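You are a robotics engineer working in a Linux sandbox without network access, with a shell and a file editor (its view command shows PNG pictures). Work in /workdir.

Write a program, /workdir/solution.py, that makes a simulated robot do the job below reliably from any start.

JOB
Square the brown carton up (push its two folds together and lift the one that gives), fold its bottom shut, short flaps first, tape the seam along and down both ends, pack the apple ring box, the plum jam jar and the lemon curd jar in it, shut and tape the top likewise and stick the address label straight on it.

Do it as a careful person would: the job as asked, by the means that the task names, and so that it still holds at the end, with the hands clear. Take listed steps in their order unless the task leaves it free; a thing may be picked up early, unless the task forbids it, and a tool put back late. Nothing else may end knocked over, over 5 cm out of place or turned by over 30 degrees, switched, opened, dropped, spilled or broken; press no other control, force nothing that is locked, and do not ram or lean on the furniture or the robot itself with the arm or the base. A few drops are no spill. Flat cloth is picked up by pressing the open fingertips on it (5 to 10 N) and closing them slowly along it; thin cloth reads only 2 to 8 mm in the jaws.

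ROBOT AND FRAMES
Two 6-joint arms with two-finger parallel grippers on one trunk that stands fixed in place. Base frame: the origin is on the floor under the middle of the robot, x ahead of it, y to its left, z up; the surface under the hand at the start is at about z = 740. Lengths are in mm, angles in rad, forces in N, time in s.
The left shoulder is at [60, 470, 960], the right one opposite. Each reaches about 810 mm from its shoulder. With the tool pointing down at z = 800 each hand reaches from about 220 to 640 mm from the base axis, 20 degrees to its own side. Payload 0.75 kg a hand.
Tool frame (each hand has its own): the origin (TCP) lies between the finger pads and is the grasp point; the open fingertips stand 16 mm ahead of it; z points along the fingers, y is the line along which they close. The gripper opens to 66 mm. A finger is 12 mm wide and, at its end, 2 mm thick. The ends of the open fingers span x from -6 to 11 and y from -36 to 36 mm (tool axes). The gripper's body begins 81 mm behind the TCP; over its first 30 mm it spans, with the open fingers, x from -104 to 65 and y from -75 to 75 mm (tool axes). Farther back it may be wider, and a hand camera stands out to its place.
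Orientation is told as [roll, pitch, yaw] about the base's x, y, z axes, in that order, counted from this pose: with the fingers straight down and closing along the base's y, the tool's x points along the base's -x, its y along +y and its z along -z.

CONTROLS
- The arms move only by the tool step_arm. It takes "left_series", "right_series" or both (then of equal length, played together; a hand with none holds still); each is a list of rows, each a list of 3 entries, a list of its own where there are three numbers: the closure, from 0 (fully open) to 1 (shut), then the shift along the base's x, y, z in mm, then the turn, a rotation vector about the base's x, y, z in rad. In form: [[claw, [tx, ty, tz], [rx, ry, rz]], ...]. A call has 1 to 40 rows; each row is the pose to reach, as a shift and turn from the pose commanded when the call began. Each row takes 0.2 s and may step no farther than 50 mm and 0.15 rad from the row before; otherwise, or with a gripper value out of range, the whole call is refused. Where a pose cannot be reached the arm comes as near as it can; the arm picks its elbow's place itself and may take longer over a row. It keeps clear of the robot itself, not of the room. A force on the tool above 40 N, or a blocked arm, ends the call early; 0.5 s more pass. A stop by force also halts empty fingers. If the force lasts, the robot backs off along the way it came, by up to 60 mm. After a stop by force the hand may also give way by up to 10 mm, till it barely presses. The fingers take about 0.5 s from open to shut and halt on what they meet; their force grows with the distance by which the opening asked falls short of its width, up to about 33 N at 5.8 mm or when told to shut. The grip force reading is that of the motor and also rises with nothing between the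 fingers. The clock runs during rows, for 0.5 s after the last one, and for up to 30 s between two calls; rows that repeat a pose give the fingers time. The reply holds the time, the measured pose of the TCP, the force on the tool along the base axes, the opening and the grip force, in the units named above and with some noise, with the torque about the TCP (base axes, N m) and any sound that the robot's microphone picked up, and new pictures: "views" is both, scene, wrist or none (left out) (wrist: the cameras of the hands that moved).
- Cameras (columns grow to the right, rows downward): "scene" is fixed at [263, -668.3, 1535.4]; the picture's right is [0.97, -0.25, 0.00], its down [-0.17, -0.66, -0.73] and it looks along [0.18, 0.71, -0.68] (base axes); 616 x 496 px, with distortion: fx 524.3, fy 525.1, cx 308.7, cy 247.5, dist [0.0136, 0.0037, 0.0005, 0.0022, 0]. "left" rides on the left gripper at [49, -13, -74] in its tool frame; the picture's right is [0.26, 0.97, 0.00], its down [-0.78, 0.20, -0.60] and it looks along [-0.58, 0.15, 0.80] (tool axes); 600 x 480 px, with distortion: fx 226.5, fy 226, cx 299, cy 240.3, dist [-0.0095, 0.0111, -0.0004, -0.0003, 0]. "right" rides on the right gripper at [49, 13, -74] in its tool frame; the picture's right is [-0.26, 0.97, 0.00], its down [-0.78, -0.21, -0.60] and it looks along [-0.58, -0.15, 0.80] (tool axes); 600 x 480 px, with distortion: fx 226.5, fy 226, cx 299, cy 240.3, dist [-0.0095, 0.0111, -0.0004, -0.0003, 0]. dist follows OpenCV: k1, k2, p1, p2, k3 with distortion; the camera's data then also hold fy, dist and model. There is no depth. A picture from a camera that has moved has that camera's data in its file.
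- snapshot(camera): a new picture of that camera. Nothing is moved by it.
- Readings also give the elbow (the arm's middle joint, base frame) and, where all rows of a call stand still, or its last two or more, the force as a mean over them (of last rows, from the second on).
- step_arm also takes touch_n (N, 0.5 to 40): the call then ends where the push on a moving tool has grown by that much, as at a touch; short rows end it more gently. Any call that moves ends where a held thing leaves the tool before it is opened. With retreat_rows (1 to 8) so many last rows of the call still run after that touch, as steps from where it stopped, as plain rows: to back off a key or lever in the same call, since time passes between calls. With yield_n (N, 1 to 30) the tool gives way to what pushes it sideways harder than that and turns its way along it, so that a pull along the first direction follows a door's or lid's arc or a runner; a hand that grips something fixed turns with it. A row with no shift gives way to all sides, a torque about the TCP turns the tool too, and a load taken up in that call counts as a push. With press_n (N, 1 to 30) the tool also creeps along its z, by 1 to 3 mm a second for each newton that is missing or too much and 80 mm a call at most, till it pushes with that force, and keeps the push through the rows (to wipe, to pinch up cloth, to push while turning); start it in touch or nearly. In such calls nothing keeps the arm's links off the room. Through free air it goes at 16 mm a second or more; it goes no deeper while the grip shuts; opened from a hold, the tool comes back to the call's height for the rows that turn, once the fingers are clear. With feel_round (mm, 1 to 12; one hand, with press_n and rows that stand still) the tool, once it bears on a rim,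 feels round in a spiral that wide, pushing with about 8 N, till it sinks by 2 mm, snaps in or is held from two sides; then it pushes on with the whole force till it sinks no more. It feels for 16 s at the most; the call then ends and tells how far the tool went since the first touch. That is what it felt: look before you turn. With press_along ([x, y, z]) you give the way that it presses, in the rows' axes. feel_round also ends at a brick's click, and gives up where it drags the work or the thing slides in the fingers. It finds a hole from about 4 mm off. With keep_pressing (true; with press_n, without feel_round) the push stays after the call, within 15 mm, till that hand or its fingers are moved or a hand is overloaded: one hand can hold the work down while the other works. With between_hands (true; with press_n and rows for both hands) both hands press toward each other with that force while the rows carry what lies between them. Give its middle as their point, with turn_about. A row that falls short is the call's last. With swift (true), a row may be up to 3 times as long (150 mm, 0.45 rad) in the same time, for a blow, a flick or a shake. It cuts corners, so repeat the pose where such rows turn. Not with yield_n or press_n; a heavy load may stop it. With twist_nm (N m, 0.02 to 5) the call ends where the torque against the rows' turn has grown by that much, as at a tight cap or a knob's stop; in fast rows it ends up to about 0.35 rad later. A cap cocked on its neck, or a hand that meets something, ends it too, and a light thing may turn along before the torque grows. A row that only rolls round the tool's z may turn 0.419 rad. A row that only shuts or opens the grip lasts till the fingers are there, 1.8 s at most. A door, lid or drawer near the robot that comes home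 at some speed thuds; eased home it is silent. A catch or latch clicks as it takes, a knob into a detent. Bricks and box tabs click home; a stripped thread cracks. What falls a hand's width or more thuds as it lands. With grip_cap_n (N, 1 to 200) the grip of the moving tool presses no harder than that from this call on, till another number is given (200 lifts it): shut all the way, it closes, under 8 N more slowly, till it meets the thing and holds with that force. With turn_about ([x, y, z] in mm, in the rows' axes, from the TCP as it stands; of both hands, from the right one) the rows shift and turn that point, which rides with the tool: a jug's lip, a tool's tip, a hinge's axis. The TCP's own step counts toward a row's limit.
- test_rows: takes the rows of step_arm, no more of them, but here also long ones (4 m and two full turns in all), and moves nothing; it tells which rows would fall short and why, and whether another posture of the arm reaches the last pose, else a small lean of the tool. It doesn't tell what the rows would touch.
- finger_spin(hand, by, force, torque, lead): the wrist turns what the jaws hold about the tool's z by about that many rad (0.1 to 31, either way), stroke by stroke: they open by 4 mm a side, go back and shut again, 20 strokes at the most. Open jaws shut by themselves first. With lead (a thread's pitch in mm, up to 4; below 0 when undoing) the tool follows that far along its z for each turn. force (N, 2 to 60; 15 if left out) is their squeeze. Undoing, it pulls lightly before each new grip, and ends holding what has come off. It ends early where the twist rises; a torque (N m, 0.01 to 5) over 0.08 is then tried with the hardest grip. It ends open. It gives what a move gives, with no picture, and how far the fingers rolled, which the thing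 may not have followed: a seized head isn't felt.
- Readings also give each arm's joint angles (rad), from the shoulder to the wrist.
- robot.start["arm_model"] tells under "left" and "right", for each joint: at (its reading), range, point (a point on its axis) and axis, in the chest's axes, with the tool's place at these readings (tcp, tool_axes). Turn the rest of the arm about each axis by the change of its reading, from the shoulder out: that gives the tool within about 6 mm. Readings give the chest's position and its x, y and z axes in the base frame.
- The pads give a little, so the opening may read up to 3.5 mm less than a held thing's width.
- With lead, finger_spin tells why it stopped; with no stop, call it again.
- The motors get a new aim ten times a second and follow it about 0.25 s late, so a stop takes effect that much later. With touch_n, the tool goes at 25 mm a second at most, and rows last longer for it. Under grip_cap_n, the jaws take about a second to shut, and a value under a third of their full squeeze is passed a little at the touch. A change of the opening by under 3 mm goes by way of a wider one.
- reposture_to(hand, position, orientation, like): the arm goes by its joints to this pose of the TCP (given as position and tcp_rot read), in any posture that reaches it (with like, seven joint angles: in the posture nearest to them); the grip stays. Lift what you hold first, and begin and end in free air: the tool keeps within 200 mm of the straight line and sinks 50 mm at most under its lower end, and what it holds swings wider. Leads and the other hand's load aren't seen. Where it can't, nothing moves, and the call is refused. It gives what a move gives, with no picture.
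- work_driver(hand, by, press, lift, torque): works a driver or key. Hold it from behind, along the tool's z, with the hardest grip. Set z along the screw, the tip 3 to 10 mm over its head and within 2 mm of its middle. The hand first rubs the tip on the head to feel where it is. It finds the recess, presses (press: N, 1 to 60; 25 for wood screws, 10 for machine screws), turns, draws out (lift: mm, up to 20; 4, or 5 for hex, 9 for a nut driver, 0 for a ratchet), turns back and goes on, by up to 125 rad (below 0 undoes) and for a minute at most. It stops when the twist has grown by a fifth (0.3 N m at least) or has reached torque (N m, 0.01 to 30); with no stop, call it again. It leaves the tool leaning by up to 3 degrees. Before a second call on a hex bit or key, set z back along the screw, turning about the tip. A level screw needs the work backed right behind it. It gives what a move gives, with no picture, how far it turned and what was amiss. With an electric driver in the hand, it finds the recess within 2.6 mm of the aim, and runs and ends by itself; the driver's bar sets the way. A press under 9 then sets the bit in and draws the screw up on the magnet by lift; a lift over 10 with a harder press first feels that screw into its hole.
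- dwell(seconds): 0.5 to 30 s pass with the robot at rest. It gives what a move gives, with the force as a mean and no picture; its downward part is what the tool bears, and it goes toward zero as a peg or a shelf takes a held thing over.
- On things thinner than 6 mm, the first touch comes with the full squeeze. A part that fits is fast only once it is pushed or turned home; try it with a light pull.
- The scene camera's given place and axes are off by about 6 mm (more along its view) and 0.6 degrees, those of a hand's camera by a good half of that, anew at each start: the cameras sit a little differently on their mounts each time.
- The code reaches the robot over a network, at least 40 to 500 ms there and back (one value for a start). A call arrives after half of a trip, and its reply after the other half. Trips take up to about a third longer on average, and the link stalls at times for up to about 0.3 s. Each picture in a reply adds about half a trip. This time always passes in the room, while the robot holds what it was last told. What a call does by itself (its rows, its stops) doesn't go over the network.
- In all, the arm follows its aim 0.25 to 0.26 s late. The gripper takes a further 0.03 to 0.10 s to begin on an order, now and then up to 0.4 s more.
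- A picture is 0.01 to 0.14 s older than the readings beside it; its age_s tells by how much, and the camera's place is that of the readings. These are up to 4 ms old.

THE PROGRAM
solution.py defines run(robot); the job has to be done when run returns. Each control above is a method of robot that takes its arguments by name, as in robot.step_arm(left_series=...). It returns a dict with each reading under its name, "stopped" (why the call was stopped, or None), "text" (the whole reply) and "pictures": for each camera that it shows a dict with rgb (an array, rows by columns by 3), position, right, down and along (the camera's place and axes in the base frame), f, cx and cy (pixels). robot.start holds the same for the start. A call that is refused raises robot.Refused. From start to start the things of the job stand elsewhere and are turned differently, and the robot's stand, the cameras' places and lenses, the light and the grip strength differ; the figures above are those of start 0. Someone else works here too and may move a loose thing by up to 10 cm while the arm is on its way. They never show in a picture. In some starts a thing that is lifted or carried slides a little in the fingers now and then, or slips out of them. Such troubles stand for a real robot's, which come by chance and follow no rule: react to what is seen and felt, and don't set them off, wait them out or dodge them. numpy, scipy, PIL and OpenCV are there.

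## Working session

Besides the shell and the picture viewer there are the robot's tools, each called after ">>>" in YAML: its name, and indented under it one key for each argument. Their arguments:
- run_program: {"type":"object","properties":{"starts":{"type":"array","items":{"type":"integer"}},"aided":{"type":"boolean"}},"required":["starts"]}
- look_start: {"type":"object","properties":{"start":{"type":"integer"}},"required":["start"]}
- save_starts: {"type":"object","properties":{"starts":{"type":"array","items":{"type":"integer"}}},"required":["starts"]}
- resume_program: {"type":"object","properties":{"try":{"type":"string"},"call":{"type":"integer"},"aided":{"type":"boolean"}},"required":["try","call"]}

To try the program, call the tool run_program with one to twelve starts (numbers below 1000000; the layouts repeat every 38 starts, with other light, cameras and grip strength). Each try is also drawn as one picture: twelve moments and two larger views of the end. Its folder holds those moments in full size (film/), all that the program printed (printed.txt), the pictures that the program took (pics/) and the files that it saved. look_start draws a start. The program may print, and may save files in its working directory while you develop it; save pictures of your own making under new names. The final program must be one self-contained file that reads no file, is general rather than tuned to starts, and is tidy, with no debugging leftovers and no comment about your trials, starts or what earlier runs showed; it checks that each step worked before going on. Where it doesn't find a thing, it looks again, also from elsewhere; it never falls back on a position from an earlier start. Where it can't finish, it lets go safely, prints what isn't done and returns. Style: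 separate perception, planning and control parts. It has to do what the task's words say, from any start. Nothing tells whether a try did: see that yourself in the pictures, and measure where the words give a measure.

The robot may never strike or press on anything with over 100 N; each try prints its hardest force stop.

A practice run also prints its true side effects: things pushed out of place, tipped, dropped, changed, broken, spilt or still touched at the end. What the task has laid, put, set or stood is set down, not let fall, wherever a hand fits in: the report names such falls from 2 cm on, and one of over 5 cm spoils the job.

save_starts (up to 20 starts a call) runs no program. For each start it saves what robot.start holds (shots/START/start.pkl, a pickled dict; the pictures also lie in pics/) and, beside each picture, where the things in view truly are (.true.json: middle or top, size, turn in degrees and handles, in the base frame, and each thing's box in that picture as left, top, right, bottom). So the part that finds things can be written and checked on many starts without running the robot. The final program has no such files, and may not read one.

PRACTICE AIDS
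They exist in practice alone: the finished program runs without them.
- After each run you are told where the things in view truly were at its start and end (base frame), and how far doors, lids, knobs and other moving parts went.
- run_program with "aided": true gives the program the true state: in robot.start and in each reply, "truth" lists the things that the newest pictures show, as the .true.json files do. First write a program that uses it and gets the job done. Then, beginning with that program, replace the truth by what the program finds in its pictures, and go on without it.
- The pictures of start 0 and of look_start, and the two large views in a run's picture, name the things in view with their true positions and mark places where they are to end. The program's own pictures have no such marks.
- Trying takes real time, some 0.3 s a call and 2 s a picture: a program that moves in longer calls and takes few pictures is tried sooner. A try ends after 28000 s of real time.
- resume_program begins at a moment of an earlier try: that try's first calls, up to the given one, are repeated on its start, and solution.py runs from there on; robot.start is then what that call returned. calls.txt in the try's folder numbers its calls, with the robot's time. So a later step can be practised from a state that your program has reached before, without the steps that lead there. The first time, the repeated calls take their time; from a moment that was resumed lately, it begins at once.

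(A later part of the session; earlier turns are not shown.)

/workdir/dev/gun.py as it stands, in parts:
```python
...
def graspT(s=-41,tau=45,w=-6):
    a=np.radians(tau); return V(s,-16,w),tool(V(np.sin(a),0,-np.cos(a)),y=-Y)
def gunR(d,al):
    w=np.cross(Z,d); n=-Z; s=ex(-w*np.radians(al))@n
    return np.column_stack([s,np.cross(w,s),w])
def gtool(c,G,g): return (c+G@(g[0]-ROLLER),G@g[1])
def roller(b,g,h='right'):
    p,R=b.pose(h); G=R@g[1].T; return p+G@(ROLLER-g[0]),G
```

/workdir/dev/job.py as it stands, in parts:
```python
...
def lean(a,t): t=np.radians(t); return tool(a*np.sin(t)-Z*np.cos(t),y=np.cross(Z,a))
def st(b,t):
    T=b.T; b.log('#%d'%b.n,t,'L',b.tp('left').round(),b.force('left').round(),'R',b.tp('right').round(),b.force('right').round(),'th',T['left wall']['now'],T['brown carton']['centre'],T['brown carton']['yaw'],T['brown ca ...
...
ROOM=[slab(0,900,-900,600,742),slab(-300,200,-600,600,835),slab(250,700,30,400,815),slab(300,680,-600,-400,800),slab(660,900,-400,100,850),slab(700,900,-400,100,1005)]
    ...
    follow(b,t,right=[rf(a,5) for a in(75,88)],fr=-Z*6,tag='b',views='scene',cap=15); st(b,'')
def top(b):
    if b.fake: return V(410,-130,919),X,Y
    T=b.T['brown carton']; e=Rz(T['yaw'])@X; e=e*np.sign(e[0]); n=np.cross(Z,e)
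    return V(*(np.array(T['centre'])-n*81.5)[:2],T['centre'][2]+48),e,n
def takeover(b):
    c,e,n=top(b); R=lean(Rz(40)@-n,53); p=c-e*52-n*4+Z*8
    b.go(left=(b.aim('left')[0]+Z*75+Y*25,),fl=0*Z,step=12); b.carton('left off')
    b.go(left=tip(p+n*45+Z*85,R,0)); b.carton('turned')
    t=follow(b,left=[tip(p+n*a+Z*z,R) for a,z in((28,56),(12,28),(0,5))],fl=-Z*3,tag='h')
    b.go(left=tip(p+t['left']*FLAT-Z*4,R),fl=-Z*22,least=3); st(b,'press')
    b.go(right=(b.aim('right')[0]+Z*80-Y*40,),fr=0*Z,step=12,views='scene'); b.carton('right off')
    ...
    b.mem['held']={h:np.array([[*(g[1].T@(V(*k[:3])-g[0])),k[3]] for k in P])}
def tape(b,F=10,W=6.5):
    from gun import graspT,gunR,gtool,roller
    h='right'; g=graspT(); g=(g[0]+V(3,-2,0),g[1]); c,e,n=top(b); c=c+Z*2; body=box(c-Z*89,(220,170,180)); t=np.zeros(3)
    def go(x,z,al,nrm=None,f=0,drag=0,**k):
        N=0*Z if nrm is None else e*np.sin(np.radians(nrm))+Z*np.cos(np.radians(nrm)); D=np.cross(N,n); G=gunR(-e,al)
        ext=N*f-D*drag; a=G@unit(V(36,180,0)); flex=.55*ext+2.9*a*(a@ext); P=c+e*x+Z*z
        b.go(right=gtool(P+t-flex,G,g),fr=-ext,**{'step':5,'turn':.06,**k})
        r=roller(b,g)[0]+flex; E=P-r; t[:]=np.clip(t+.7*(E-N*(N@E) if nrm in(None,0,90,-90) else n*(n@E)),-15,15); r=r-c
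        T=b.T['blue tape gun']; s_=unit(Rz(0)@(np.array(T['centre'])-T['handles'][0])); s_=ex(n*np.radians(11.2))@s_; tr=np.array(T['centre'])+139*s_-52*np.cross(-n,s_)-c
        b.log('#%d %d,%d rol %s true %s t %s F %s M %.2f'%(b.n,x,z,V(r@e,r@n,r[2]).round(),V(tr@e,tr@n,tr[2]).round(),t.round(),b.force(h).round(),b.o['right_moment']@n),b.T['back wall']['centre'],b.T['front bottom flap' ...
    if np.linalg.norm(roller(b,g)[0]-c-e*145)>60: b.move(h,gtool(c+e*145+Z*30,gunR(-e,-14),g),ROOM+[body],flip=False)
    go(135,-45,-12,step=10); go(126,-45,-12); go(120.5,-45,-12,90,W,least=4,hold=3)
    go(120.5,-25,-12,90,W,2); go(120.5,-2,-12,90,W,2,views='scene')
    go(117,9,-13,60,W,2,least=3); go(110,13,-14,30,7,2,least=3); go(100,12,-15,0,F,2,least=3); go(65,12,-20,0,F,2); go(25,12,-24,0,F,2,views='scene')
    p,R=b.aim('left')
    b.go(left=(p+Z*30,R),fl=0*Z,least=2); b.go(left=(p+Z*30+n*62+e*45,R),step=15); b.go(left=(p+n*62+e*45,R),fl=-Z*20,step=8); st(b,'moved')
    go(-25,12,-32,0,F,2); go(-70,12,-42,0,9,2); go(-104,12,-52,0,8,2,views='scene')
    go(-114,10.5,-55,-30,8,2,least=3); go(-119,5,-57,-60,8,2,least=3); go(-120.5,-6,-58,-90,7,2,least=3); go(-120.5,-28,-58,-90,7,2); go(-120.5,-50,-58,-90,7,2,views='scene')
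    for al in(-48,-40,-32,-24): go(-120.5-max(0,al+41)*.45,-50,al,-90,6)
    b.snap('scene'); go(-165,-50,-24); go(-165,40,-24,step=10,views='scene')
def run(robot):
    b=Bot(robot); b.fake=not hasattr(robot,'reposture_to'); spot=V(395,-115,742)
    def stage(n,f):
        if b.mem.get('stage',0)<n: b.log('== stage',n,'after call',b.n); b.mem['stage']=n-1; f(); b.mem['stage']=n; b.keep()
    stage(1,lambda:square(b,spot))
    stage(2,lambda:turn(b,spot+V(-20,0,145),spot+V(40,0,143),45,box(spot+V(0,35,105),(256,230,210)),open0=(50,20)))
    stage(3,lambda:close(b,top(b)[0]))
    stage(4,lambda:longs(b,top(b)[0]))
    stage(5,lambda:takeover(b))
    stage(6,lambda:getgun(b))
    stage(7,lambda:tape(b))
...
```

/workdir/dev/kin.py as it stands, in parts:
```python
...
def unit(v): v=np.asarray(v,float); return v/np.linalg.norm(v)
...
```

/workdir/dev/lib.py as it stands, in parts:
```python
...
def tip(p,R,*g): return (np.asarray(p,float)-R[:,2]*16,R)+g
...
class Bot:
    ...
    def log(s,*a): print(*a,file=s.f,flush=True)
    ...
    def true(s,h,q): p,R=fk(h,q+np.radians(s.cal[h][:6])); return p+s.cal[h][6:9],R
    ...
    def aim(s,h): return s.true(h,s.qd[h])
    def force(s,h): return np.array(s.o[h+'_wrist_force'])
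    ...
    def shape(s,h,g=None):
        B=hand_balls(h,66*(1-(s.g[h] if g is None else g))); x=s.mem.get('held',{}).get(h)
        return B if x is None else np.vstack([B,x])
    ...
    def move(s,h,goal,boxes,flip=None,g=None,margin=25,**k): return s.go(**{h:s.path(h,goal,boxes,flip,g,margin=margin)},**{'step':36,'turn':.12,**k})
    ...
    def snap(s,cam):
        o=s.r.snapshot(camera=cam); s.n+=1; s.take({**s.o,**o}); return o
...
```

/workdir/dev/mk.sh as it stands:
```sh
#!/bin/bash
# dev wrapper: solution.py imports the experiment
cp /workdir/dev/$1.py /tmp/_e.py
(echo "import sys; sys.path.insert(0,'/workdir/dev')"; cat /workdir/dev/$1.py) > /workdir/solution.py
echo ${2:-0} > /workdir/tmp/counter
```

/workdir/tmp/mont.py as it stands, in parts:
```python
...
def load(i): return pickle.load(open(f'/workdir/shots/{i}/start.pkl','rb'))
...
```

```bash
cd /workdir; R=$(tmp/L); echo $R; cat $R/log.txt | cut -c1-220 | tail -50; ls $R/pics | tail -20; cat tmp/crop.py tmp/grid.py
```

```text
/workdir/runs/044_start0
    turned C [416, -53, 871] 176 90 bb=90 fb=53 ft=4 lb=90 lW=88 rb=90 rW=88
    h l e[-1 -1  4] t[ 0 -1  3] C [416, -53, 871] 176 90 bb=90 fb=53 ft=4 lb=90 lW=88 rb=90 rW=88
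    h l e[-1  0 -1] t[-1 -1  3] C [416, -53, 871] 176 90 bb=90 fb=62 ft=4 lb=90 lW=88 rb=90 rW=88
    h l e[-1  1 -4] t[-3  0 -1] C [416, -53, 871] 176 90 bb=90 fb=82 ft~4 lb=90 lW=88 rb=90 rW=88
#68 press L [ 362. -140.  927.] [-1.  1. 20.] R [ 409. -150.  926.] [ 3. -1.  8.] th 87.6 [416.0, -53.0, 871.0] 176.0 90
    right off C [416, -54, 871] 176 90 bb=90 fb=90 ft=3 lb=90 lW=88 rb=90 rW=88
== stage 6 after call 69
   route right 1 [-17.  14. 137. 111.  27.  39.] clr [21.]
#74 grip L [ 361. -140.  927.] [ 0.  0. 21.] R [ 465. -502.  752.] [-3.  1.  4.] th 87.6 [416.0, -54.0, 871.0] 176.0 90
== stage 7 after call 76
   route right 3 [ 23.  28.  49.  35.  72. -70.] clr [12.]
#79 135,-45 rol [132.   1. -54.] true [131.   7. -53.] t [ 2. -1.  6.] F [ 6.  3. -3.] M 0.17 [398.0, -217.0, 871.0] 90.3 22.0
#80 126,-45 rol [127.  -3. -50.] true [126.   5. -49.] t [ 1.  1. 10.] F [ 6.  3. -4.] M 0.07 [398.0, -217.0, 871.0] 90.3 22.0
   txt #81 heard: rip
#81 120,-45 rol [119.   2. -46.] true [107.  17. -45.] t [ 1.  0. 10.] F [14.  4. -4.] M -0.73 [398.0, -213.0, 871.0] 90.3 22.5
   txt #82 heard: rip
#82 120,-25 rol [117.   2. -23.] true [107.  19. -21.] t [ 1. -1.  9.] F [ 6. -0. -8.] M -0.83 [398.0, -213.0, 871.0] 90.3 22.6
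   txt #83 heard: rip
#83 120,-2 rol [117.   3.  -4.] true [106.  19.  -2.] t [ 1. -3. 10.] F [ 6.  0. -7.] M -0.82 [398.0, -213.0, 871.0] 90.3 22.6
   txt #84 heard: rip
#84 117,9 rol [101.   8.  15.] true [88. 21. 14.] t [ 0. -9. 10.] F [8. 4. 2.] M -0.28 [398.0, -213.0, 871.0] 90.3 22.6
#85 110,13 rol [91.  4. 18.] true [84. 18. 15.] t [  0. -12.  10.] F [6. 4. 3.] M -0.02 [398.0, -213.0, 871.0] 90.3 22.6
#86 100,12 rol [88. -1. 20.] true [85. 17. 15.] t [  9. -12.  10.] F [5. 3. 6.] M 0.12 [398.0, -213.0, 871.0] 90.3 22.4
   txt #87 heard: rip
#87 65,12 rol [ 73. -10.  20.] true [68.  4. 14.] t [ 4. -4. 10.] F [6. 2. 7.] M -0.27 [398.0, -213.0, 871.0] 90.3 21.9
   txt #88 heard: rip, rip
#88 25,12 rol [29. -4. 21.] true [23. 11. 14.] t [ 1. -1. 10.] F [4. 2. 6.] M -0.38 [398.0, -213.0, 871.0] 90.3 21.9
#91 moved L [409. -81. 928.] [-0. -0. 20.] R [ 387. -119. 1098.] [4. 2. 6.] th 87.6 [404.0, -49.0, 871.0] -180.0 90
   txt #92 heard: rip, rip
#92 -25,12 rol [-17.  -4.  21.] true [-26.   9.  12.] t [-4.  2. 10.] F [6. 3. 5.] M -0.78 [398.0, -213.0, 871.0] 90.3 22.0
#93 -70,12 rol [-44. -19.  21.] true [-45.  -3.  16.] t [-15.  15.  10.] F [15.  5. -1.] M -1.66 [374.0, -224.0, 871.0] 90.3 23.1
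   txt #94 heard: rip
#94 -104,12 rol [-124.   14.   14.] true [-124.   15.   10.] t [-1.  4. 10.] F [0. 0. 1.] M -0.47 [374.0, -221.0, 871.0] 90.3 23.7
#95 -114,10 rol [-113.   -2.   11.] true [-106.    3.   10.] t [-1.  6. 10.] F [-1.  5. -1.] M -0.08 [374.0, -221.0, 871.0] 90.3 23.1
#96 -119,5 rol [-107.   -8.    7.] true [-93.  -3.  11.] t [-1. 11. 10.] F [-2.  1.  0.] M 0.08 [374.0, -221.0, 871.0] 90.3 22.5
#97 -120,-6 rol [-102.   -5.    0.] true [-85.   1.   9.] t [-1. 15.  6.] F [ 0. -3. -2.] M 0.12 [374.0, -221.0, 871.0] 90.3 22.3
   txt #98 heard: rip
#98 -120,-28 rol [-92.   4.  -2.] true [-72.  12.  10.] t [ -1.  12. -12.] F [-2.  0.  7.] M -1.11 [374.0, -221.0, 871.0] 90.3 22.4
   txt #99 heard: rip
#99 -120,-50 rol [-86.   6. -26.] true [-56.  16.   8.] t [ -1.   8. -15.] F [-1.  3. 10.] M -1.82 [374.0, -221.0, 871.0] 90.3 25.7
   txt #100 heard: rip
#100 -120,-50 rol [-85.   7. -25.] true [-46.  13.  10.] t [ -2.   3. -15.] F [-1.  1.  7.] M -1.88 [375.0, -221.0, 871.0] 90.3 25.8
#101 -120,-50 rol [-81.   4. -22.] true [-36.  12.  10.] t [ -2.   0. -15.] F [-3.  0. 11.] M -2.23 [375.0, -221.0, 871.0] 90.3 26.1
   txt #102 heard: rip
#102 -124,-50 rol [-78.   7. -17.] true [-27.  14.  11.] t [ -2.  -5. -15.] F [-3. -2. 15.] M -2.42 [375.0, -221.0, 871.0] 90.3 26.2
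#103 -128,-50 rol [-74.  10. -11.] true [-20.  14.  11.] t [ -3. -11. -15.] F [-6. -4. 20.] M -2.39 [375.0, -221.0, 871.0] 90.3 26.2
   STOP #105 stopped in row 5 (right hand): the arm was blocked; the commanded pose is now the measured one
#105 -165,-50 rol [-55.   3.  -7.] true [-24.  14.  12.] t [-15.  -8. -15.] F [-3. -3.  0.] M -0.32 [375.0, -221.0, 871.0] 90.3 25.8
   txt #106 heard: rip, snap
#106 -165,40 rol [-179.   -6.   29.] true [-176.  -15.   22.] t [-5. -5. -7.] F [ 1.  0. -8.] M 0.19 [375.0, -221.0, 871.0] 90.3 21.3
084_scene.json
084_scene.png
092_scene.json
092_scene.png
097_right.json
097_right.png
108_scene.json
108_scene.png
113_scene.json
113_scene.png
120_scene.json
120_scene.png
125_scene.json
125_scene.png
130_scene.json
130_scene.png
132_scene.json
132_scene.png
#!/usr/bin/env python3
# crop.py out cols scale x0 y0 x1 y1 files
import sys,cv2,numpy as np,os
out,cols,sc=sys.argv[1],int(sys.argv[2]),float(sys.argv[3]); x0,y0,x1,y1=map(int,sys.argv[4:8]); I=[]
for f in sys.argv[8:]:
    im=cv2.resize(cv2.imread(f)[y0:y1,x0:x1],None,fx=sc,fy=sc,interpolation=cv2.INTER_CUBIC); cv2.putText(im,os.path.basename(f)[:-4],(4,16),0,.55,(0,255,255),1,cv2.LINE_AA); I.append(im)
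while len(I)%cols: I.append(I[0]*0)
cv2.imwrite(out,np.vstack([np.hstack(I[k:k+cols]) for k in range(0,len(I),cols)]))
#!/usr/bin/env python3
# usage: grid.py out cols scale files...   (wrist pictures are turned upright)
import sys,cv2,numpy as np,os
out,cols,sc=sys.argv[1],int(sys.argv[2]),float(sys.argv[3])
ims=[]
for f in sys.argv[4:]:
    im=cv2.imread(f)
    if im is None: print('missing',f); continue
    b=os.path.basename(f)
    if ('_left' in b or '_right' in b): im=im[::-1,::-1].copy()
    im=cv2.resize(im,None,fx=sc,fy=sc,interpolation=cv2.INTER_CUBIC if sc>1 else cv2.INTER_AREA)
    cv2.putText(im,b[:-4],(4,16),0,0.55,(0,255,255),1,cv2.LINE_AA)
    ims.append(im)
H=max(i.shape[0] for i in ims);W=max(i.shape[1] for i in ims)
ims=[cv2.copyMakeBorder(i,0,H-i.shape[0],0,W-i.shape[1],0) for i in ims]
while len(ims)%cols: ims.append(np.zeros_like(ims[0]))
cv2.imwrite(out,np.vstack([np.hstack(ims[k:k+cols]) for k in range(0,len(ims),cols)]))
```

```bash
cd /workdir; python3 - <<'E'
s=open('dev/job.py').read()
a=s.index('def top(b):'); z=s.index('def takeover')
s=s[:a]+'''def top(b):
    if b.fake: return V(410,-130,919),X,Y
    T=b.T['brown carton']; e=Rz(T['yaw'])@X; e=e*np.sign(e[0]); n=np.cross(Z,e); sk=b.T['left wall']['now']-90
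    return V(*(np.array(T['centre'])-n*81.5+e*1.42*sk)[:2],T['centre'][2]+48),e,n
'''+s[z:]
a=s.index('def tape('); z=s.index('def run(')
s=s[:a]+'''def tape(b,F=10,W=6):
    from gun import graspT,gunR,gtool,roller
    h='right'; g=graspT(); g=(g[0]+V(3,-2,0),g[1]); c,e,n=top(b); c=c+Z*2; body=box(c-Z*89,(220,170,180)); t=np.zeros(3)
    def go(x,z,al,nrm=None,f=0,drag=0,**k):
        N=0*Z if nrm is None else e*np.sin(np.radians(nrm))+Z*np.cos(np.radians(nrm)); D=np.cross(N,n); G=gunR(-e,al)
        ext=N*f-D*drag; a=G@unit(V(36,180,0)); flex=.55*ext+2.9*a*(a@ext)+n*12; P=c+e*x+Z*z
        b.go(right=gtool(P+t-flex,G,g),fr=-ext,**{'step':5,'turn':.06,**k})
        r=roller(b,g)[0]+flex; E=P-r; t[:]=np.clip(t+.7*(E-N*(N@E) if nrm in(None,0,90,-90) else n*(n@E)),-15,15); r=r-c
        T=b.T['blue tape gun']; s_=unit(Rz(0)@(np.array(T['centre'])-T['handles'][0])); s_=ex(n*np.radians(11.2))@s_; tr=np.array(T['centre'])+139*s_-52*np.cross(-n,s_)-c
        b.log('#%d %d,%d rol %s true %s t %s F %s M %.2f'%(b.n,x,z,V(r@e,r@n,r[2]).round(),V(tr@e,tr@n,tr[2]).round(),t.round(),b.force(h).round(),b.o['right_moment']@n),b.T['back wall']['centre'],b.o['right_finger_gap'])
    if np.linalg.norm(roller(b,g)[0]-c-e*145)>60: b.move(h,gtool(c+e*145+Z*30-n*12,gunR(-e,-14),g),ROOM+[body],flip=False)
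    go(135,-45,-12,step=10); go(126,-45,-12,views='both'); go(120.5,-45,-12,90,W,least=4,hold=3)
    go(120.5,-25,-12,90,W,2); go(120.5,-2,-12,90,W,2,views='both')
    go(119,9,-13,55,W,2,least=3); go(112,13,-14,20,7,2,least=3); go(100,12,-15,0,F,2,least=3); go(65,12,-20,0,F,2); go(25,12,-24,0,F,2,views='both')
    p,R=b.aim('left'); c,e,n=top(b); c=c+Z*2; R1=lean(-n,50); p1=c+n*62-e*10
    b.go(left=(p+Z*30,R),fl=0*Z,least=2); b.go(left=tip(p1+Z*35,R1,1),step=15); b.go(left=tip(p1,R1),fl=-Z*22,step=8,views='scene'); st(b,'moved')
    c,e,n=top(b); c=c+Z*2
    go(-25,12,-32,0,F,2); go(-70,12,-42,0,9,2,views='both'); c,e,n=top(b); c=c+Z*2; go(-104,12,-52,0,8,2,views='both')
    go(-118,10.5,-55,-30,7,2,least=3); go(-125,3,-57,-60,6,2,least=3); go(-124,-10,-58,-90,6,2,least=3); go(-120.5,-28,-58,-90,6,2); go(-120.5,-50,-58,-90,6,2,views='both')
    for al in(-48,-40,-32,-24): go(-120.5-max(0,al+41)*.45,-50,al,-90,6)
    b.snap('scene'); go(-165,-50,-24); go(-165,40,-24,step=10,views='both')
'''+s[z:]
open('dev/job.py','w').write(s)
E
python3 dev/job.py | tail -3; dev/mk.sh job
```

```text
#108 -165,-50 rol [-151.    8.  -53.] true [-528.   50. -949.] t [-3. -2. -2.] F [-0. -0.  0.] M 0.02 [467.0, -174.0, 753.0] 66.0
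#109 -165,40 rol [-161.    2.   44.] true [-528.   50. -949.] t [-6. -4. -5.] F [-0. -0.  0.] M 0.02 [467.0, -174.0, 753.0] 66.0
```

>>> resume_program:
  try: "044_start0"
  call: 76
  aided: true

```text
start 0: the program ran to its end; ended at 265 s after 30 calls; force stops 0; side effects: pc carton front bottom is still touched; pc gun is still touched; picture: runs/045_start0/film.png
truly, at the start (base frame, mm): brown carton middle [465.0, -14.0, 744.0], turned -89.0 degrees; apple ring box middle [408.0, 199.0, 771.0], turned 111.0 degrees; brown carton inside top [422.0, -15.0, 825.0], turned -89.0 degrees; plum jam jar middle [296.0, 109.0, 775.0], turned 28.0 degrees; lemon curd jar middle [309.0, 197.0, 775.0], turned 20.0 degrees; address label middle [569.0, 248.0, 815.0], turned -124.0 degrees; brown carton left bottom flap middle [379.0, 9.0, 750.0], turned to 0.0 degrees (shut 90.0, open 0.0); brown carton front bottom flap middle [376.0, -16.0, 744.0], turned to 0.0 degrees (shut 90.0, open 0.0); brown carton back bottom flap middle [379.0, -176.0, 753.0], turned to 0.0 degrees (shut 90.0, open 0.0); brown carton left wall middle [464.0, 11.0, 750.0], turned to 2.0 degrees (shut 90.0, open 0.0); brown carton right bottom flap middle [383.0, -201.0, 747.0], turned to -0.0 degrees (shut 90.0, open 0.0); brown carton back wall middle [467.0, -174.0, 753.0], turned to 178.0 degrees (shut 90.0, open 0.0); brown carton right wall middle [468.0, -199.0, 747.0], turned to 2.0 degrees (shut 90.0, open 0.0); brown carton left top flap middle [549.0, 13.0, 750.0], turned to 0.0 degrees (shut 90.0, open 0.0); brown carton front top flap middle [553.0, -12.0, 744.0], turned to 0.0 degrees (shut 90.0, open 0.0); brown carton back top flap middle [556.0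, -172.0, 753.0], turned to 0.0 degrees (shut 90.0, open 0.0)
truly, at the end (base frame, mm): brown carton middle [406.0, -52.0, 871.0], turned 179.0 degrees; apple ring box middle [408.0, 200.0, 771.0], turned 110.0 degrees; brown carton inside top [405.0, -134.0, 913.0], turned 179.0 degrees; plum jam jar middle [296.0, 109.0, 775.0], turned 28.0 degrees; lemon curd jar middle [309.0, 197.0, 775.0], turned 20.0 degrees; address label middle [569.0, 248.0, 815.0], turned -124.0 degrees; brown carton front bottom flap middle [406.0, -93.0, 919.0], turned to 90.3 degrees (shut 90.0, open 0.0); blue tape gun middle [217.0, -156.0, 1094.0], turned 6.0 degrees; brown carton right bottom flap middle [336.0, -134.0, 915.0], turned to 90.0 degrees (shut 90.0, open 0.0); brown carton left bottom flap middle [468.0, -133.0, 915.0], turned to 90.0 degrees (shut 90.0, open 0.0); brown carton back bottom flap middle [398.0, -175.0, 919.0], turned to 90.3 degrees (shut 90.0, open 0.0); brown carton right wall middle [295.0, -132.0, 871.0], turned to 87.6 degrees (shut 90.0, open 0.0); brown carton left wall middle [509.0, -135.0, 871.0], turned to 87.6 degrees (shut 90.0, open 0.0); brown carton front top flap middle [406.0, -52.0, 782.0], turned to 0.3 degrees (shut 90.0, open 0.0); brown carton back wall middle [398.0, -215.0, 871.0], turned to 92.4 degrees (shut 90.0, open 0.0); brown carton right top flap middle [296.0, -132.0, 786.0], turned to 1.1 degrees (shut 90.0, open 0.0)
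truly, parts that move: brown carton left bottom flap turns from 90 (shut) to 0 (open) degrees: 0 at the start, 0 to 90 on the way, 90 at the end; brown carton front bottom flap turns from 90 (shut) to 0 (open) degrees: 0 at the start, 0 to 90.3 on the way, 90.3 at the end; brown carton back bottom flap turns from 90 (shut) to 0 (open) degrees: 0 at the start, 0 to 90.3 on the way, 90.3 at the end; brown carton left wall turns from 90 (shut) to 0 (open) degrees: 2 at the start, 2 to 87.6 on the way, 87.6 at the end; brown carton right bottom flap turns from 90 (shut) to 0 (open) degrees: -0 at the start, -0 to 90 on the way, 90 at the end; brown carton back wall turns from 90 (shut) to 0 (open) degrees: 178 at the start, 92.4 to 178 on the way, 92.4 at the end; brown carton right wall turns from 90 (shut) to 0 (open) degrees: 2 at the start, 2 to 87.6 on the way, 87.6 at the end; brown carton left top flap turns from 90 (shut) to 0 (open) degrees: 0 at the start, 0 to 0 on the way, 0 at the end
```

```bash
cd /workdir; R=$(tmp/L); cat $R/log.txt | cut -c1-200; ls $R/pics/*.png | xargs -n1 basename | tr '\n' ' '
```

```text
state from 044_start0/state.pkl 76 1.1
== stage 7 after call 76
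   route right 3 [ 22.  25.  53.  36.  72. -72.] clr [11.]
#79 135,-45 rol [133.  -0. -54.] true [130. -10. -53.] t [ 1. -0.  6.] F [ 5.  2. -3.] M 0.22 [398.0, -217.0, 871.0] 21.8
#80 126,-45 rol [128.  -2. -49.] true [125. -10. -48.] t [0. 1. 9.] F [ 9.  4. -3.] M 0.24 [398.0, -217.0, 871.0] 21.8
   txt #81 heard: rip
#81 120,-45 rol [122.  -0. -46.] true [112.  -2. -46.] t [ 0.  1. 10.] F [13.  4. -4.] M -0.85 [398.0, -214.0, 871.0] 22.3
   txt #82 heard: rip
#82 120,-25 rol [120.   1. -23.] true [112.   2. -22.] t [0. 1. 9.] F [ 7.  1. -8.] M -0.86 [398.0, -214.0, 871.0] 22.4
   txt #83 heard: rip
#83 120,-2 rol [119.   2.  -1.] true [111.   2.   0.] t [ 0. -1.  8.] F [ 5. -1. -7.] M -0.78 [398.0, -214.0, 871.0] 22.4
   txt #84 heard: rip
#84 119,9 rol [110.   5.  12.] true [101.   4.  10.] t [-0. -5.  8.] F [8. 2. 1.] M -0.39 [398.0, -214.0, 871.0] 22.4
#85 112,13 rol [100.   3.  16.] true [98.  2. 12.] t [-0. -7.  8.] F [6. 3. 3.] M -0.16 [398.0, -214.0, 871.0] 22.4
#86 100,12 rol [96. -3. 16.] true [99. -1. 11.] t [ 3. -5.  8.] F [6. 3. 6.] M -0.18 [398.0, -214.0, 871.0] 22.4
   txt #87 heard: rip
#87 65,12 rol [70. -6. 18.] true [76. -3. 14.] t [-0. -1.  8.] F [6. 2. 6.] M -0.37 [398.0, -214.0, 871.0] 22.8
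   txt #88 heard: rip, rip
#88 25,12 rol [23. -1. 17.] true [27.  1. 13.] t [1. 0. 8.] F [4. 3. 6.] M -0.38 [397.0, -214.0, 871.0] 22.8
#91 moved L [395. -72. 927.] [-1.  0. 22.] R [ 378. -127. 1095.] [3. 2. 4.] th 87.6 [406.0, -51.0, 871.0] 179.0 90
   txt #92 heard: rip, rip, rip
#92 -25,12 rol [-25.  -1.  18.] true [-23.   2.  13.] t [1. 1. 8.] F [3. 2. 5.] M -0.54 [397.0, -214.0, 871.0] 22.8
   txt #93 heard: rip, rip, rip
#93 -70,12 rol [-70.  -1.  17.] true [-73.  -0.  11.] t [1. 1. 8.] F [3. 4. 4.] M -0.63 [397.0, -214.0, 871.0] 22.8
   txt #94 heard: rip
#94 -104,12 rol [-103.    1.   17.] true [-106.    3.   11.] t [-0.  0.  8.] F [2. 1. 5.] M -0.73 [397.0, -214.0, 871.0] 22.8
#95 -118,10 rol [-114.   -6.   10.] true [-108.   -3.   10.] t [-0.  5.  8.] F [ 0. -0.  1.] M -0.18 [397.0, -214.0, 871.0] 22.8
#96 -125,3 rol [-118.   -5.    3.] true [-104.   -5.   10.] t [-0.  8.  8.] F [-1.  1.  0.] M 0.06 [397.0, -214.0, 871.0] 22.8
#97 -124,-10 rol [-109.   -4.   -5.] true [-90.  -5.  10.] t [-0. 11.  4.] F [ 0.  1. -1.] M 0.11 [397.0, -214.0, 871.0] 22.7
   txt #98 heard: rip
#98 -120,-28 rol [-97.   2.  -7.] true [-78.   4.   9.] t [ -0.   9. -11.] F [-1.  1.  6.] M -0.93 [397.0, -214.0, 871.0] 22.8
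   txt #99 heard: rip
#99 -120,-50 rol [-88.   8. -22.] true [-64.  11.  10.] t [ -0.   4. -15.] F [-1.  3. 11.] M -2.03 [397.0, -214.0, 871.0] 25.5
   txt #100 heard: rip
#100 -120,-50 rol [-86.   5. -23.] true [-50.   6.  10.] t [ -0.   1. -15.] F [-2.  0.  9.] M -2.02 [397.0, -215.0, 871.0] 25.7
#101 -120,-50 rol [-83.   5. -21.] true [-41.  10.  12.] t [ -0.  -3. -15.] F [-2.  2. 12.] M -2.25 [397.0, -215.0, 871.0] 26.2
   txt #102 heard: rip
#102 -124,-50 rol [-78.   8. -16.] true [-32.   9.  11.] t [ -0.  -9. -15.] F [-5. -4. 17.] M -2.36 [398.0, -214.0, 871.0] 26.2
#103 -128,-50 rol [-75.   5. -10.] true [-25.   5.  12.] t [ -0. -12. -15.] F [-5. -2. 21.] M -2.23 [397.0, -217.0, 871.0] 26.3
   STOP #105 stopped in row 5 (right hand): the arm was blocked; the commanded pose is now the measured one
#105 -165,-50 rol [-53.  -0.  -5.] true [-27.   3.  13.] t [-15. -11. -15.] F [-3. -2.  0.] M -0.38 [398.0, -217.0, 871.0] 25.2
   txt #106 heard: rip, snap
#106 -165,40 rol [-179.  -10.   27.] true [-177.  -21.   25.] t [-5. -4. -6.] F [ 1.  2. -6.] M 0.19 [398.0, -215.0, 871.0] 21.5
108_right.png 108_scene.png 111_right.png 111_scene.png 116_right.png 116_scene.png 119_scene.png 121_right.png 121_scene.png 122_right.png 122_scene.png 127_right.png 127_scene.png 132_scene.png 134_right.png 134_scene.png 
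```

```bash
cd /workdir; R=$(tmp/L); python3 tmp/grid.py tmp/a.png 3 .8 $R/pics/{108,111,116,121,122}_right.png $R/pics/122_scene.png;  python3 - <<'E'
s=open('dev/job.py').read()
a=s.index("    go(-118,10.5,-55"); z=s.index("    for al in(-48")
s=s[:a]+'''    go(-116,11,-55,0,4,2,least=3); go(-128,4,-57,least=3); go(-130,-14,-58,least=3); go(-120.5,-16,-58,-90,6,1,least=4); go(-120.5,-32,-58,-90,6,2); go(-120.5,-50,-58,-90,6,2,views='both')
'''+s[z:]
s=s.replace("    if np.linalg.norm(roller(b,g)[0]-c-e*145)>60:","    if b.n>90: t[:]=(0,0,8); return rest(b,go)\n    if np.linalg.norm(roller(b,g)[0]-c-e*145)>60:")
s=s.replace("go(-104,12,-52,0,8,2,views='both')\n","go(-104,12,-52,0,8,2,views='both')\n    rest(b,go)\ndef rest(b,go):\n")
open('dev/job.py','w').write(s)
E
python3 dev/job.py | tail -3; dev/mk.sh job
```

```text
#109 -165,-50 rol [-163.    8.  -53.] true [-528.   50. -949.] t [-6. -3. -1.] F [-0. -0.  0.] M 0.02 [467.0, -174.0, 753.0] 66.0
#110 -165,40 rol [-164.    2.   44.] true [-528.   50. -949.] t [-7. -4. -4.] F [-0. -0.  0.] M 0.02 [467.0, -174.0, 753.0] 66.0
```

>>> resume_program:
  try: "045_start0"
  call: 94
  aided: true

```text
start 0: the program ran to its end; ended at 267 s after 13 calls; force stops 0; side effects: pc carton front bottom is still touched; pc gun is still touched; picture: runs/046_start0/film.png
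truly, at the start (base frame, mm): brown carton middle [465.0, -14.0, 744.0], turned -89.0 degrees; apple ring box middle [408.0, 199.0, 771.0], turned 111.0 degrees; brown carton inside top [422.0, -15.0, 825.0], turned -89.0 degrees; plum jam jar middle [296.0, 109.0, 775.0], turned 28.0 degrees; lemon curd jar middle [309.0, 197.0, 775.0], turned 20.0 degrees; address label middle [569.0, 248.0, 815.0], turned -124.0 degrees; brown carton left bottom flap middle [379.0, 9.0, 750.0], turned to 0.0 degrees (shut 90.0, open 0.0); brown carton front bottom flap middle [376.0, -16.0, 744.0], turned to 0.0 degrees (shut 90.0, open 0.0); brown carton back bottom flap middle [379.0, -176.0, 753.0], turned to 0.0 degrees (shut 90.0, open 0.0); brown carton left wall middle [464.0, 11.0, 750.0], turned to 2.0 degrees (shut 90.0, open 0.0); brown carton right bottom flap middle [383.0, -201.0, 747.0], turned to -0.0 degrees (shut 90.0, open 0.0); brown carton back wall middle [467.0, -174.0, 753.0], turned to 178.0 degrees (shut 90.0, open 0.0); brown carton right wall middle [468.0, -199.0, 747.0], turned to 2.0 degrees (shut 90.0, open 0.0); brown carton left top flap middle [549.0, 13.0, 750.0], turned to 0.0 degrees (shut 90.0, open 0.0); brown carton front top flap middle [553.0, -12.0, 744.0], turned to 0.0 degrees (shut 90.0, open 0.0); brown carton back top flap middle [556.0, -172.0, 753.0], turned to 0.0 degrees (shut 90.0, open 0.0)
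truly, at the end (base frame, mm): brown carton middle [408.0, -51.0, 871.0], turned 179.0 degrees; apple ring box middle [408.0, 200.0, 771.0], turned 110.0 degrees; brown carton inside top [407.0, -133.0, 913.0], turned 179.0 degrees; plum jam jar middle [296.0, 109.0, 775.0], turned 28.0 degrees; lemon curd jar middle [309.0, 197.0, 775.0], turned 20.0 degrees; address label middle [569.0, 248.0, 815.0], turned -124.0 degrees; brown carton front bottom flap middle [408.0, -92.0, 919.0], turned to 90.3 degrees (shut 90.0, open 0.0); blue tape gun middle [227.0, -143.0, 1098.0], turned 14.0 degrees; brown carton right bottom flap middle [338.0, -133.0, 915.0], turned to 90.0 degrees (shut 90.0, open 0.0); brown carton left bottom flap middle [470.0, -132.0, 915.0], turned to 90.0 degrees (shut 90.0, open 0.0); brown carton back bottom flap middle [400.0, -174.0, 919.0], turned to 90.2 degrees (shut 90.0, open 0.0); brown carton right wall middle [297.0, -132.0, 871.0], turned to 87.7 degrees (shut 90.0, open 0.0); brown carton left wall middle [511.0, -134.0, 871.0], turned to 87.7 degrees (shut 90.0, open 0.0); brown carton back wall middle [400.0, -215.0, 871.0], turned to 92.3 degrees (shut 90.0, open 0.0); brown carton right top flap middle [298.0, -131.0, 786.0], turned to 1.1 degrees (shut 90.0, open 0.0); brown carton left top flap middle [511.0, -134.0, 786.0], turned to 0.0 degrees (shut 90.0, open 0.0)
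truly, parts that move: brown carton left bottom flap turns from 90 (shut) to 0 (open) degrees: 0 at the start, 0 to 90 on the way, 90 at the end; brown carton front bottom flap turns from 90 (shut) to 0 (open) degrees: 0 at the start, 0 to 90.3 on the way, 90.3 at the end; brown carton back bottom flap turns from 90 (shut) to 0 (open) degrees: 0 at the start, 0 to 90.3 on the way, 90.2 at the end; brown carton left wall turns from 90 (shut) to 0 (open) degrees: 2 at the start, 2 to 87.7 on the way, 87.7 at the end; brown carton right bottom flap turns from 90 (shut) to 0 (open) degrees: -0 at the start, -0 to 90 on the way, 90 at the end; brown carton back wall turns from 90 (shut) to 0 (open) degrees: 178 at the start, 92.3 to 178 on the way, 92.3 at the end; brown carton right wall turns from 90 (shut) to 0 (open) degrees: 2 at the start, 2 to 87.7 on the way, 87.7 at the end; brown carton left top flap turns from 90 (shut) to 0 (open) degrees: 0 at the start, 0 to 0 on the way, 0 at the end
```

```bash
cd /workdir; R=$(tmp/L); cat $R/log.txt | cut -c1-200; ls $R/pics/*.png | xargs -n1 basename | tr '\n' ' '
```

```text
state from 045_start0/state.pkl 94 0.3
   txt #94 heard: rip
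== stage 7 after call 94
#95 -116,11 rol [-125.   -1.    3.] true [-136.   -2.  -10.] t [7. 0. 8.] F [ 0. -0. -2.] M 0.38 [397.0, -215.0, 871.0] 21.9
#96 -128,4 rol [-125.   -2.    1.] true [-124.   -3.   -1.] t [ 5.  1. 10.] F [-0. -1. -2.] M 0.47 [397.0, -215.0, 871.0] 21.9
#97 -130,-14 rol [-127.   -1.  -11.] true [-127.   -4.  -14.] t [3. 2. 8.] F [ 0.  0. -2.] M 0.38 [397.0, -215.0, 871.0] 21.9
   txt #98 heard: rip
#98 -120,-16 rol [-122.   -1.  -18.] true [-125.   -4.  -26.] t [ 3.  3. 10.] F [-8.  2. -4.] M 1.11 [398.0, -214.0, 871.0] 23.2
   txt #99 heard: rip
#99 -120,-32 rol [-120.   -1.  -34.] true [-125.   -4.  -45.] t [ 3.  4. 12.] F [-6.  0. -1.] M 1.24 [398.0, -214.0, 871.0] 23.2
#100 -120,-50 rol [-120.   -0.  -51.] true [-127.   -1.  -63.] t [ 3.  4. 12.] F [-7.  1. -1.] M 1.30 [398.0, -214.0, 871.0] 23.2
   txt #101 heard: snap
#101 -120,-50 rol [-125.    0.  -52.] true [-126.   -2.  -55.] t [ 3.  4. 14.] F [-7.  1. -8.] M 1.09 [398.0, -214.0, 871.0] 23.2
#102 -120,-50 rol [-127.    2.  -47.] true [-129.   -4.  -50.] t [ 3.  3. 12.] F [-6.  1. -7.] M 1.01 [399.0, -215.0, 871.0] 23.5
#103 -124,-50 rol [-128.    6.  -43.] true [-132.   -4.  -45.] t [ 2. -2.  7.] F [-10.  -3.  -0.] M 1.04 [400.0, -215.0, 871.0] 23.5
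#104 -128,-50 rol [-133.   10.  -40.] true [-136.   -4.  -41.] t [ 2. -9. -1.] F [-10.   0.   3.] M 0.83 [400.0, -215.0, 871.0] 23.5
#106 -165,-50 rol [-161.   -9.  -55.] true [-180.   -8.  -61.] t [-0. -2.  3.] F [ 3.  5. -3.] M 0.22 [400.0, -215.0, 871.0] 23.0
#107 -165,40 rol [-165.   -4.   35.] true [-184.   -2.   29.] t [-0.  1.  7.] F [-1. -3. -7.] M 0.14 [400.0, -215.0, 871.0] 23.0
126_right.png 126_scene.png 132_right.png 132_scene.png 137_scene.png 139_right.png 139_scene.png 
```

View /workdir/tmp/a.png

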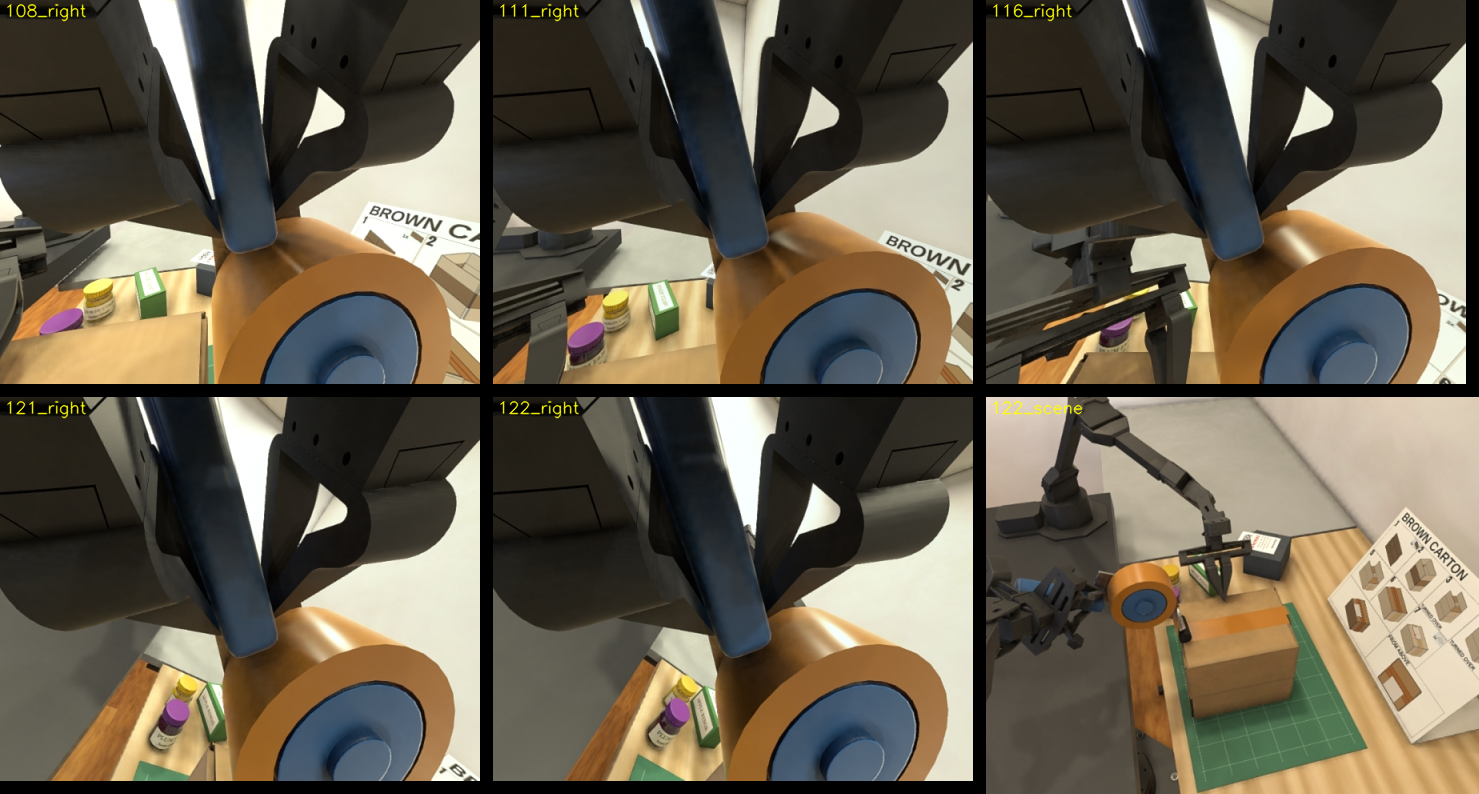

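```bash
cd /workdir; R=$(tmp/L); ls $R $R/film; python3 tmp/crop.py tmp/a.png 4 2 130 130 430 400 $R/pics/{126,132,137,139}_scene.png; python3 -c "
import cv2
a=cv2.imread('$R/film.png'); print(a.shape); cv2.imwrite('tmp/b.png',a[a.shape[0]//2:])"
```

```text
/workdir/runs/046_start0:
calls.txt
film
film.png
hist.pkl
log.txt
pics
printed.txt
solution.py
state.pkl

/workdir/runs/046_start0/film:
00_186s.png
01_198s.png
02_210s.png
03_210s.png
04_222s.png
05_237s.png
06_240s.png
07_251s.png
08_260s.png
09_260s.png
10_267s.png
11_267s.png
(1000, 1280, 3)
```

View /workdir/tmp/a.png

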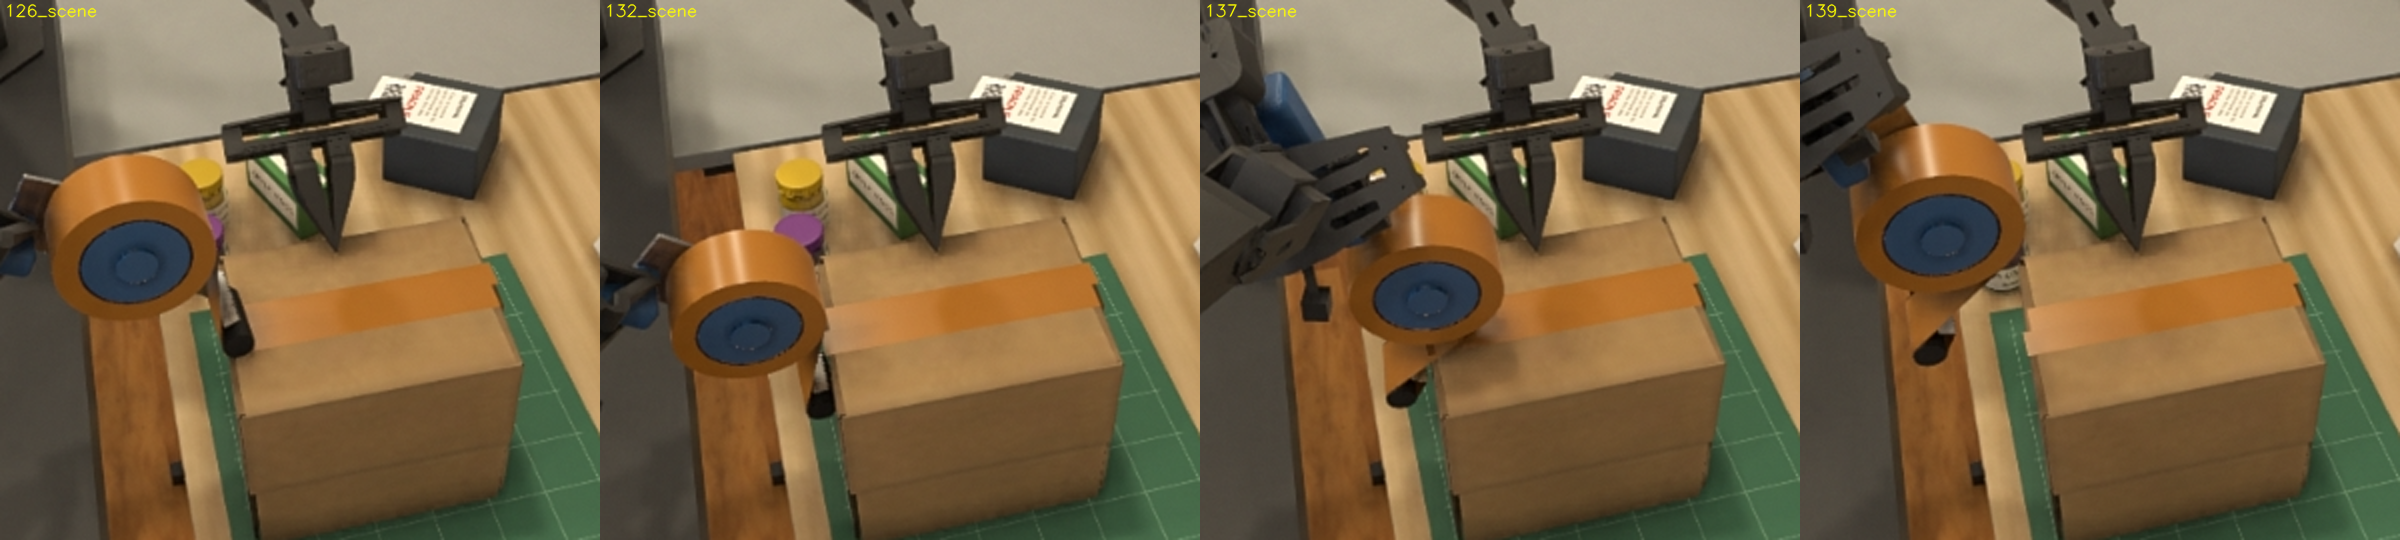

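View /workdir/tmp/b.png

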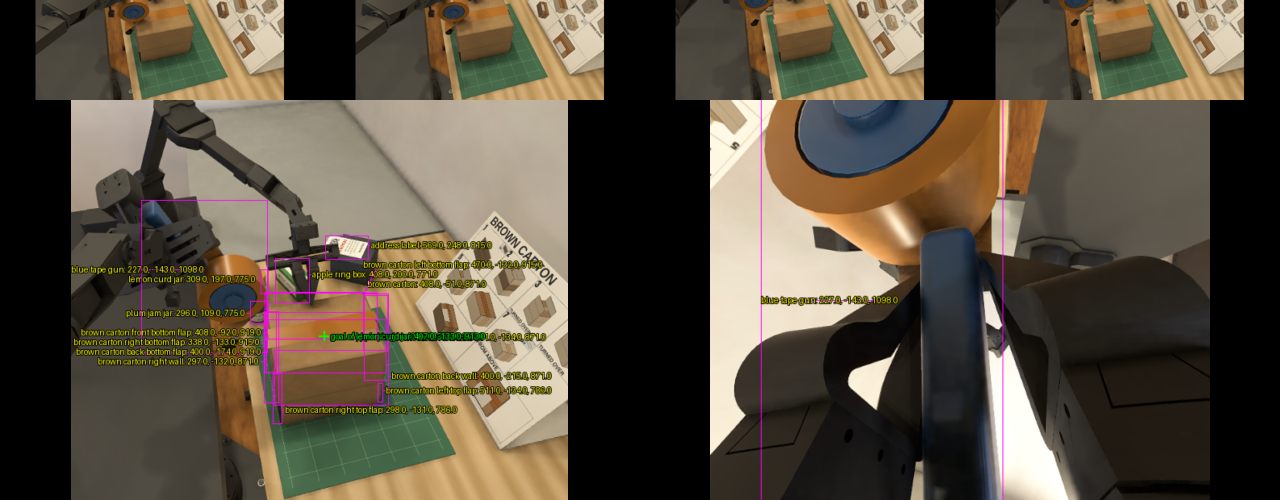

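```bash
cd /workdir
cat tmp/lay.py; python3 - <<'E'
import json,cv2,numpy as np
ims=[]
for s in range(38):
    T={t['name']:t for t in json.load(open(f'/workdir/shots/{s}/pics/000_scene.true.json'))['things']}
    im=np.full((330,200,3),255,np.uint8)
    def P(x,y): return (int((x-150)/3),int((500-y)/3.33))
    def rect(c,size,yaw,col):
        a=np.radians(yaw); R=np.array([[np.cos(a),-np.sin(a)],[np.sin(a),np.cos(a)]])
        cv2.polylines(im,[np.array([P(*(np.array(c[:2])+R@(np.array(k)*size[:2]/2))) for k in((1,1),(1,-1),(-1,-1),(-1,1))])],True,col,1)
    for n,col in(('apple ring box',(0,160,0)),('plum jam jar',(160,0,160)),('lemon curd jar',(0,190,220)),('address label',(0,0,0)),('blue tape gun',(255,0,0))):
        if n in T: rect(T[n]['centre'],np.array(T[n]['size']),T[n]['yaw'],col)
    t=T['brown carton']; a=np.radians(t['yaw']); u=np.array([np.cos(a),np.sin(a)])
    rect(np.array(t['centre'][:2])+u*80,np.array([370,256]),t['yaw'],(0,90,160))
    rect((380,-20),np.array([217,166]),0,(0,0,255)); cv2.putText(im,str(s),(2,14),0,.5,(0,0,0)); cv2.rectangle(im,(0,0),(199,329),(128,128,128)); ims.append(im)
ims+=[ims[0]*0]*2
cv2.imwrite('tmp/a.png',np.vstack([np.hstack(ims[k:k+10]) for k in range(0,40,10)]))
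print(T['apple ring box'],T['plum jam jar'],T['address label'],T.keys())
E
```

```text
import sys; sys.path.insert(0,'/workdir/dev')
from vis import *
import pickle
ims=[]
for n in range(38):
    T={}
    for f in glob.glob(f'shots/{n}/pics/*.true.json'):
        for t in json.load(open(f))['things']: T[t['name']]=t
    c=loadpic(f'shots/{n}/pics/000_scene'); res=5
    im=c.ortho(180,860,-720,480,742,res).copy()
    def px(p): return np.array([(480-p[1])/res,(860-p[0])/res])
    for k,t in T.items():
        if 'size' in t and 'centre' in t:
            R=Rz(t['yaw']); s=np.array(t['size'])/2; P=[px(np.array(t['centre'])+R@V(a*s[0],b*s[1],0)) for a,b in((1,1),(1,-1),(-1,-1),(-1,1))]
            cv2.polylines(im,[np.round(P).astype(np.int32)],True,(255,0,0) if 'gun' in k else (0,0,255),1)
    cv2.drawMarker(im,tuple(px((400,-150)).astype(int)),(255,255,255),0,8)
    cv2.putText(im,str(n),(2,12),0,.45,(255,255,0)); ims.append(im)
ims+=[ims[0]*0]*2
save('tmp/a.png',np.vstack([np.hstack(ims[k:k+5]) for k in range(0,40,5)]))Traceback (most recent call last):
  File "<stdin>", line 12, in <module>
KeyError: 'brown carton'
```

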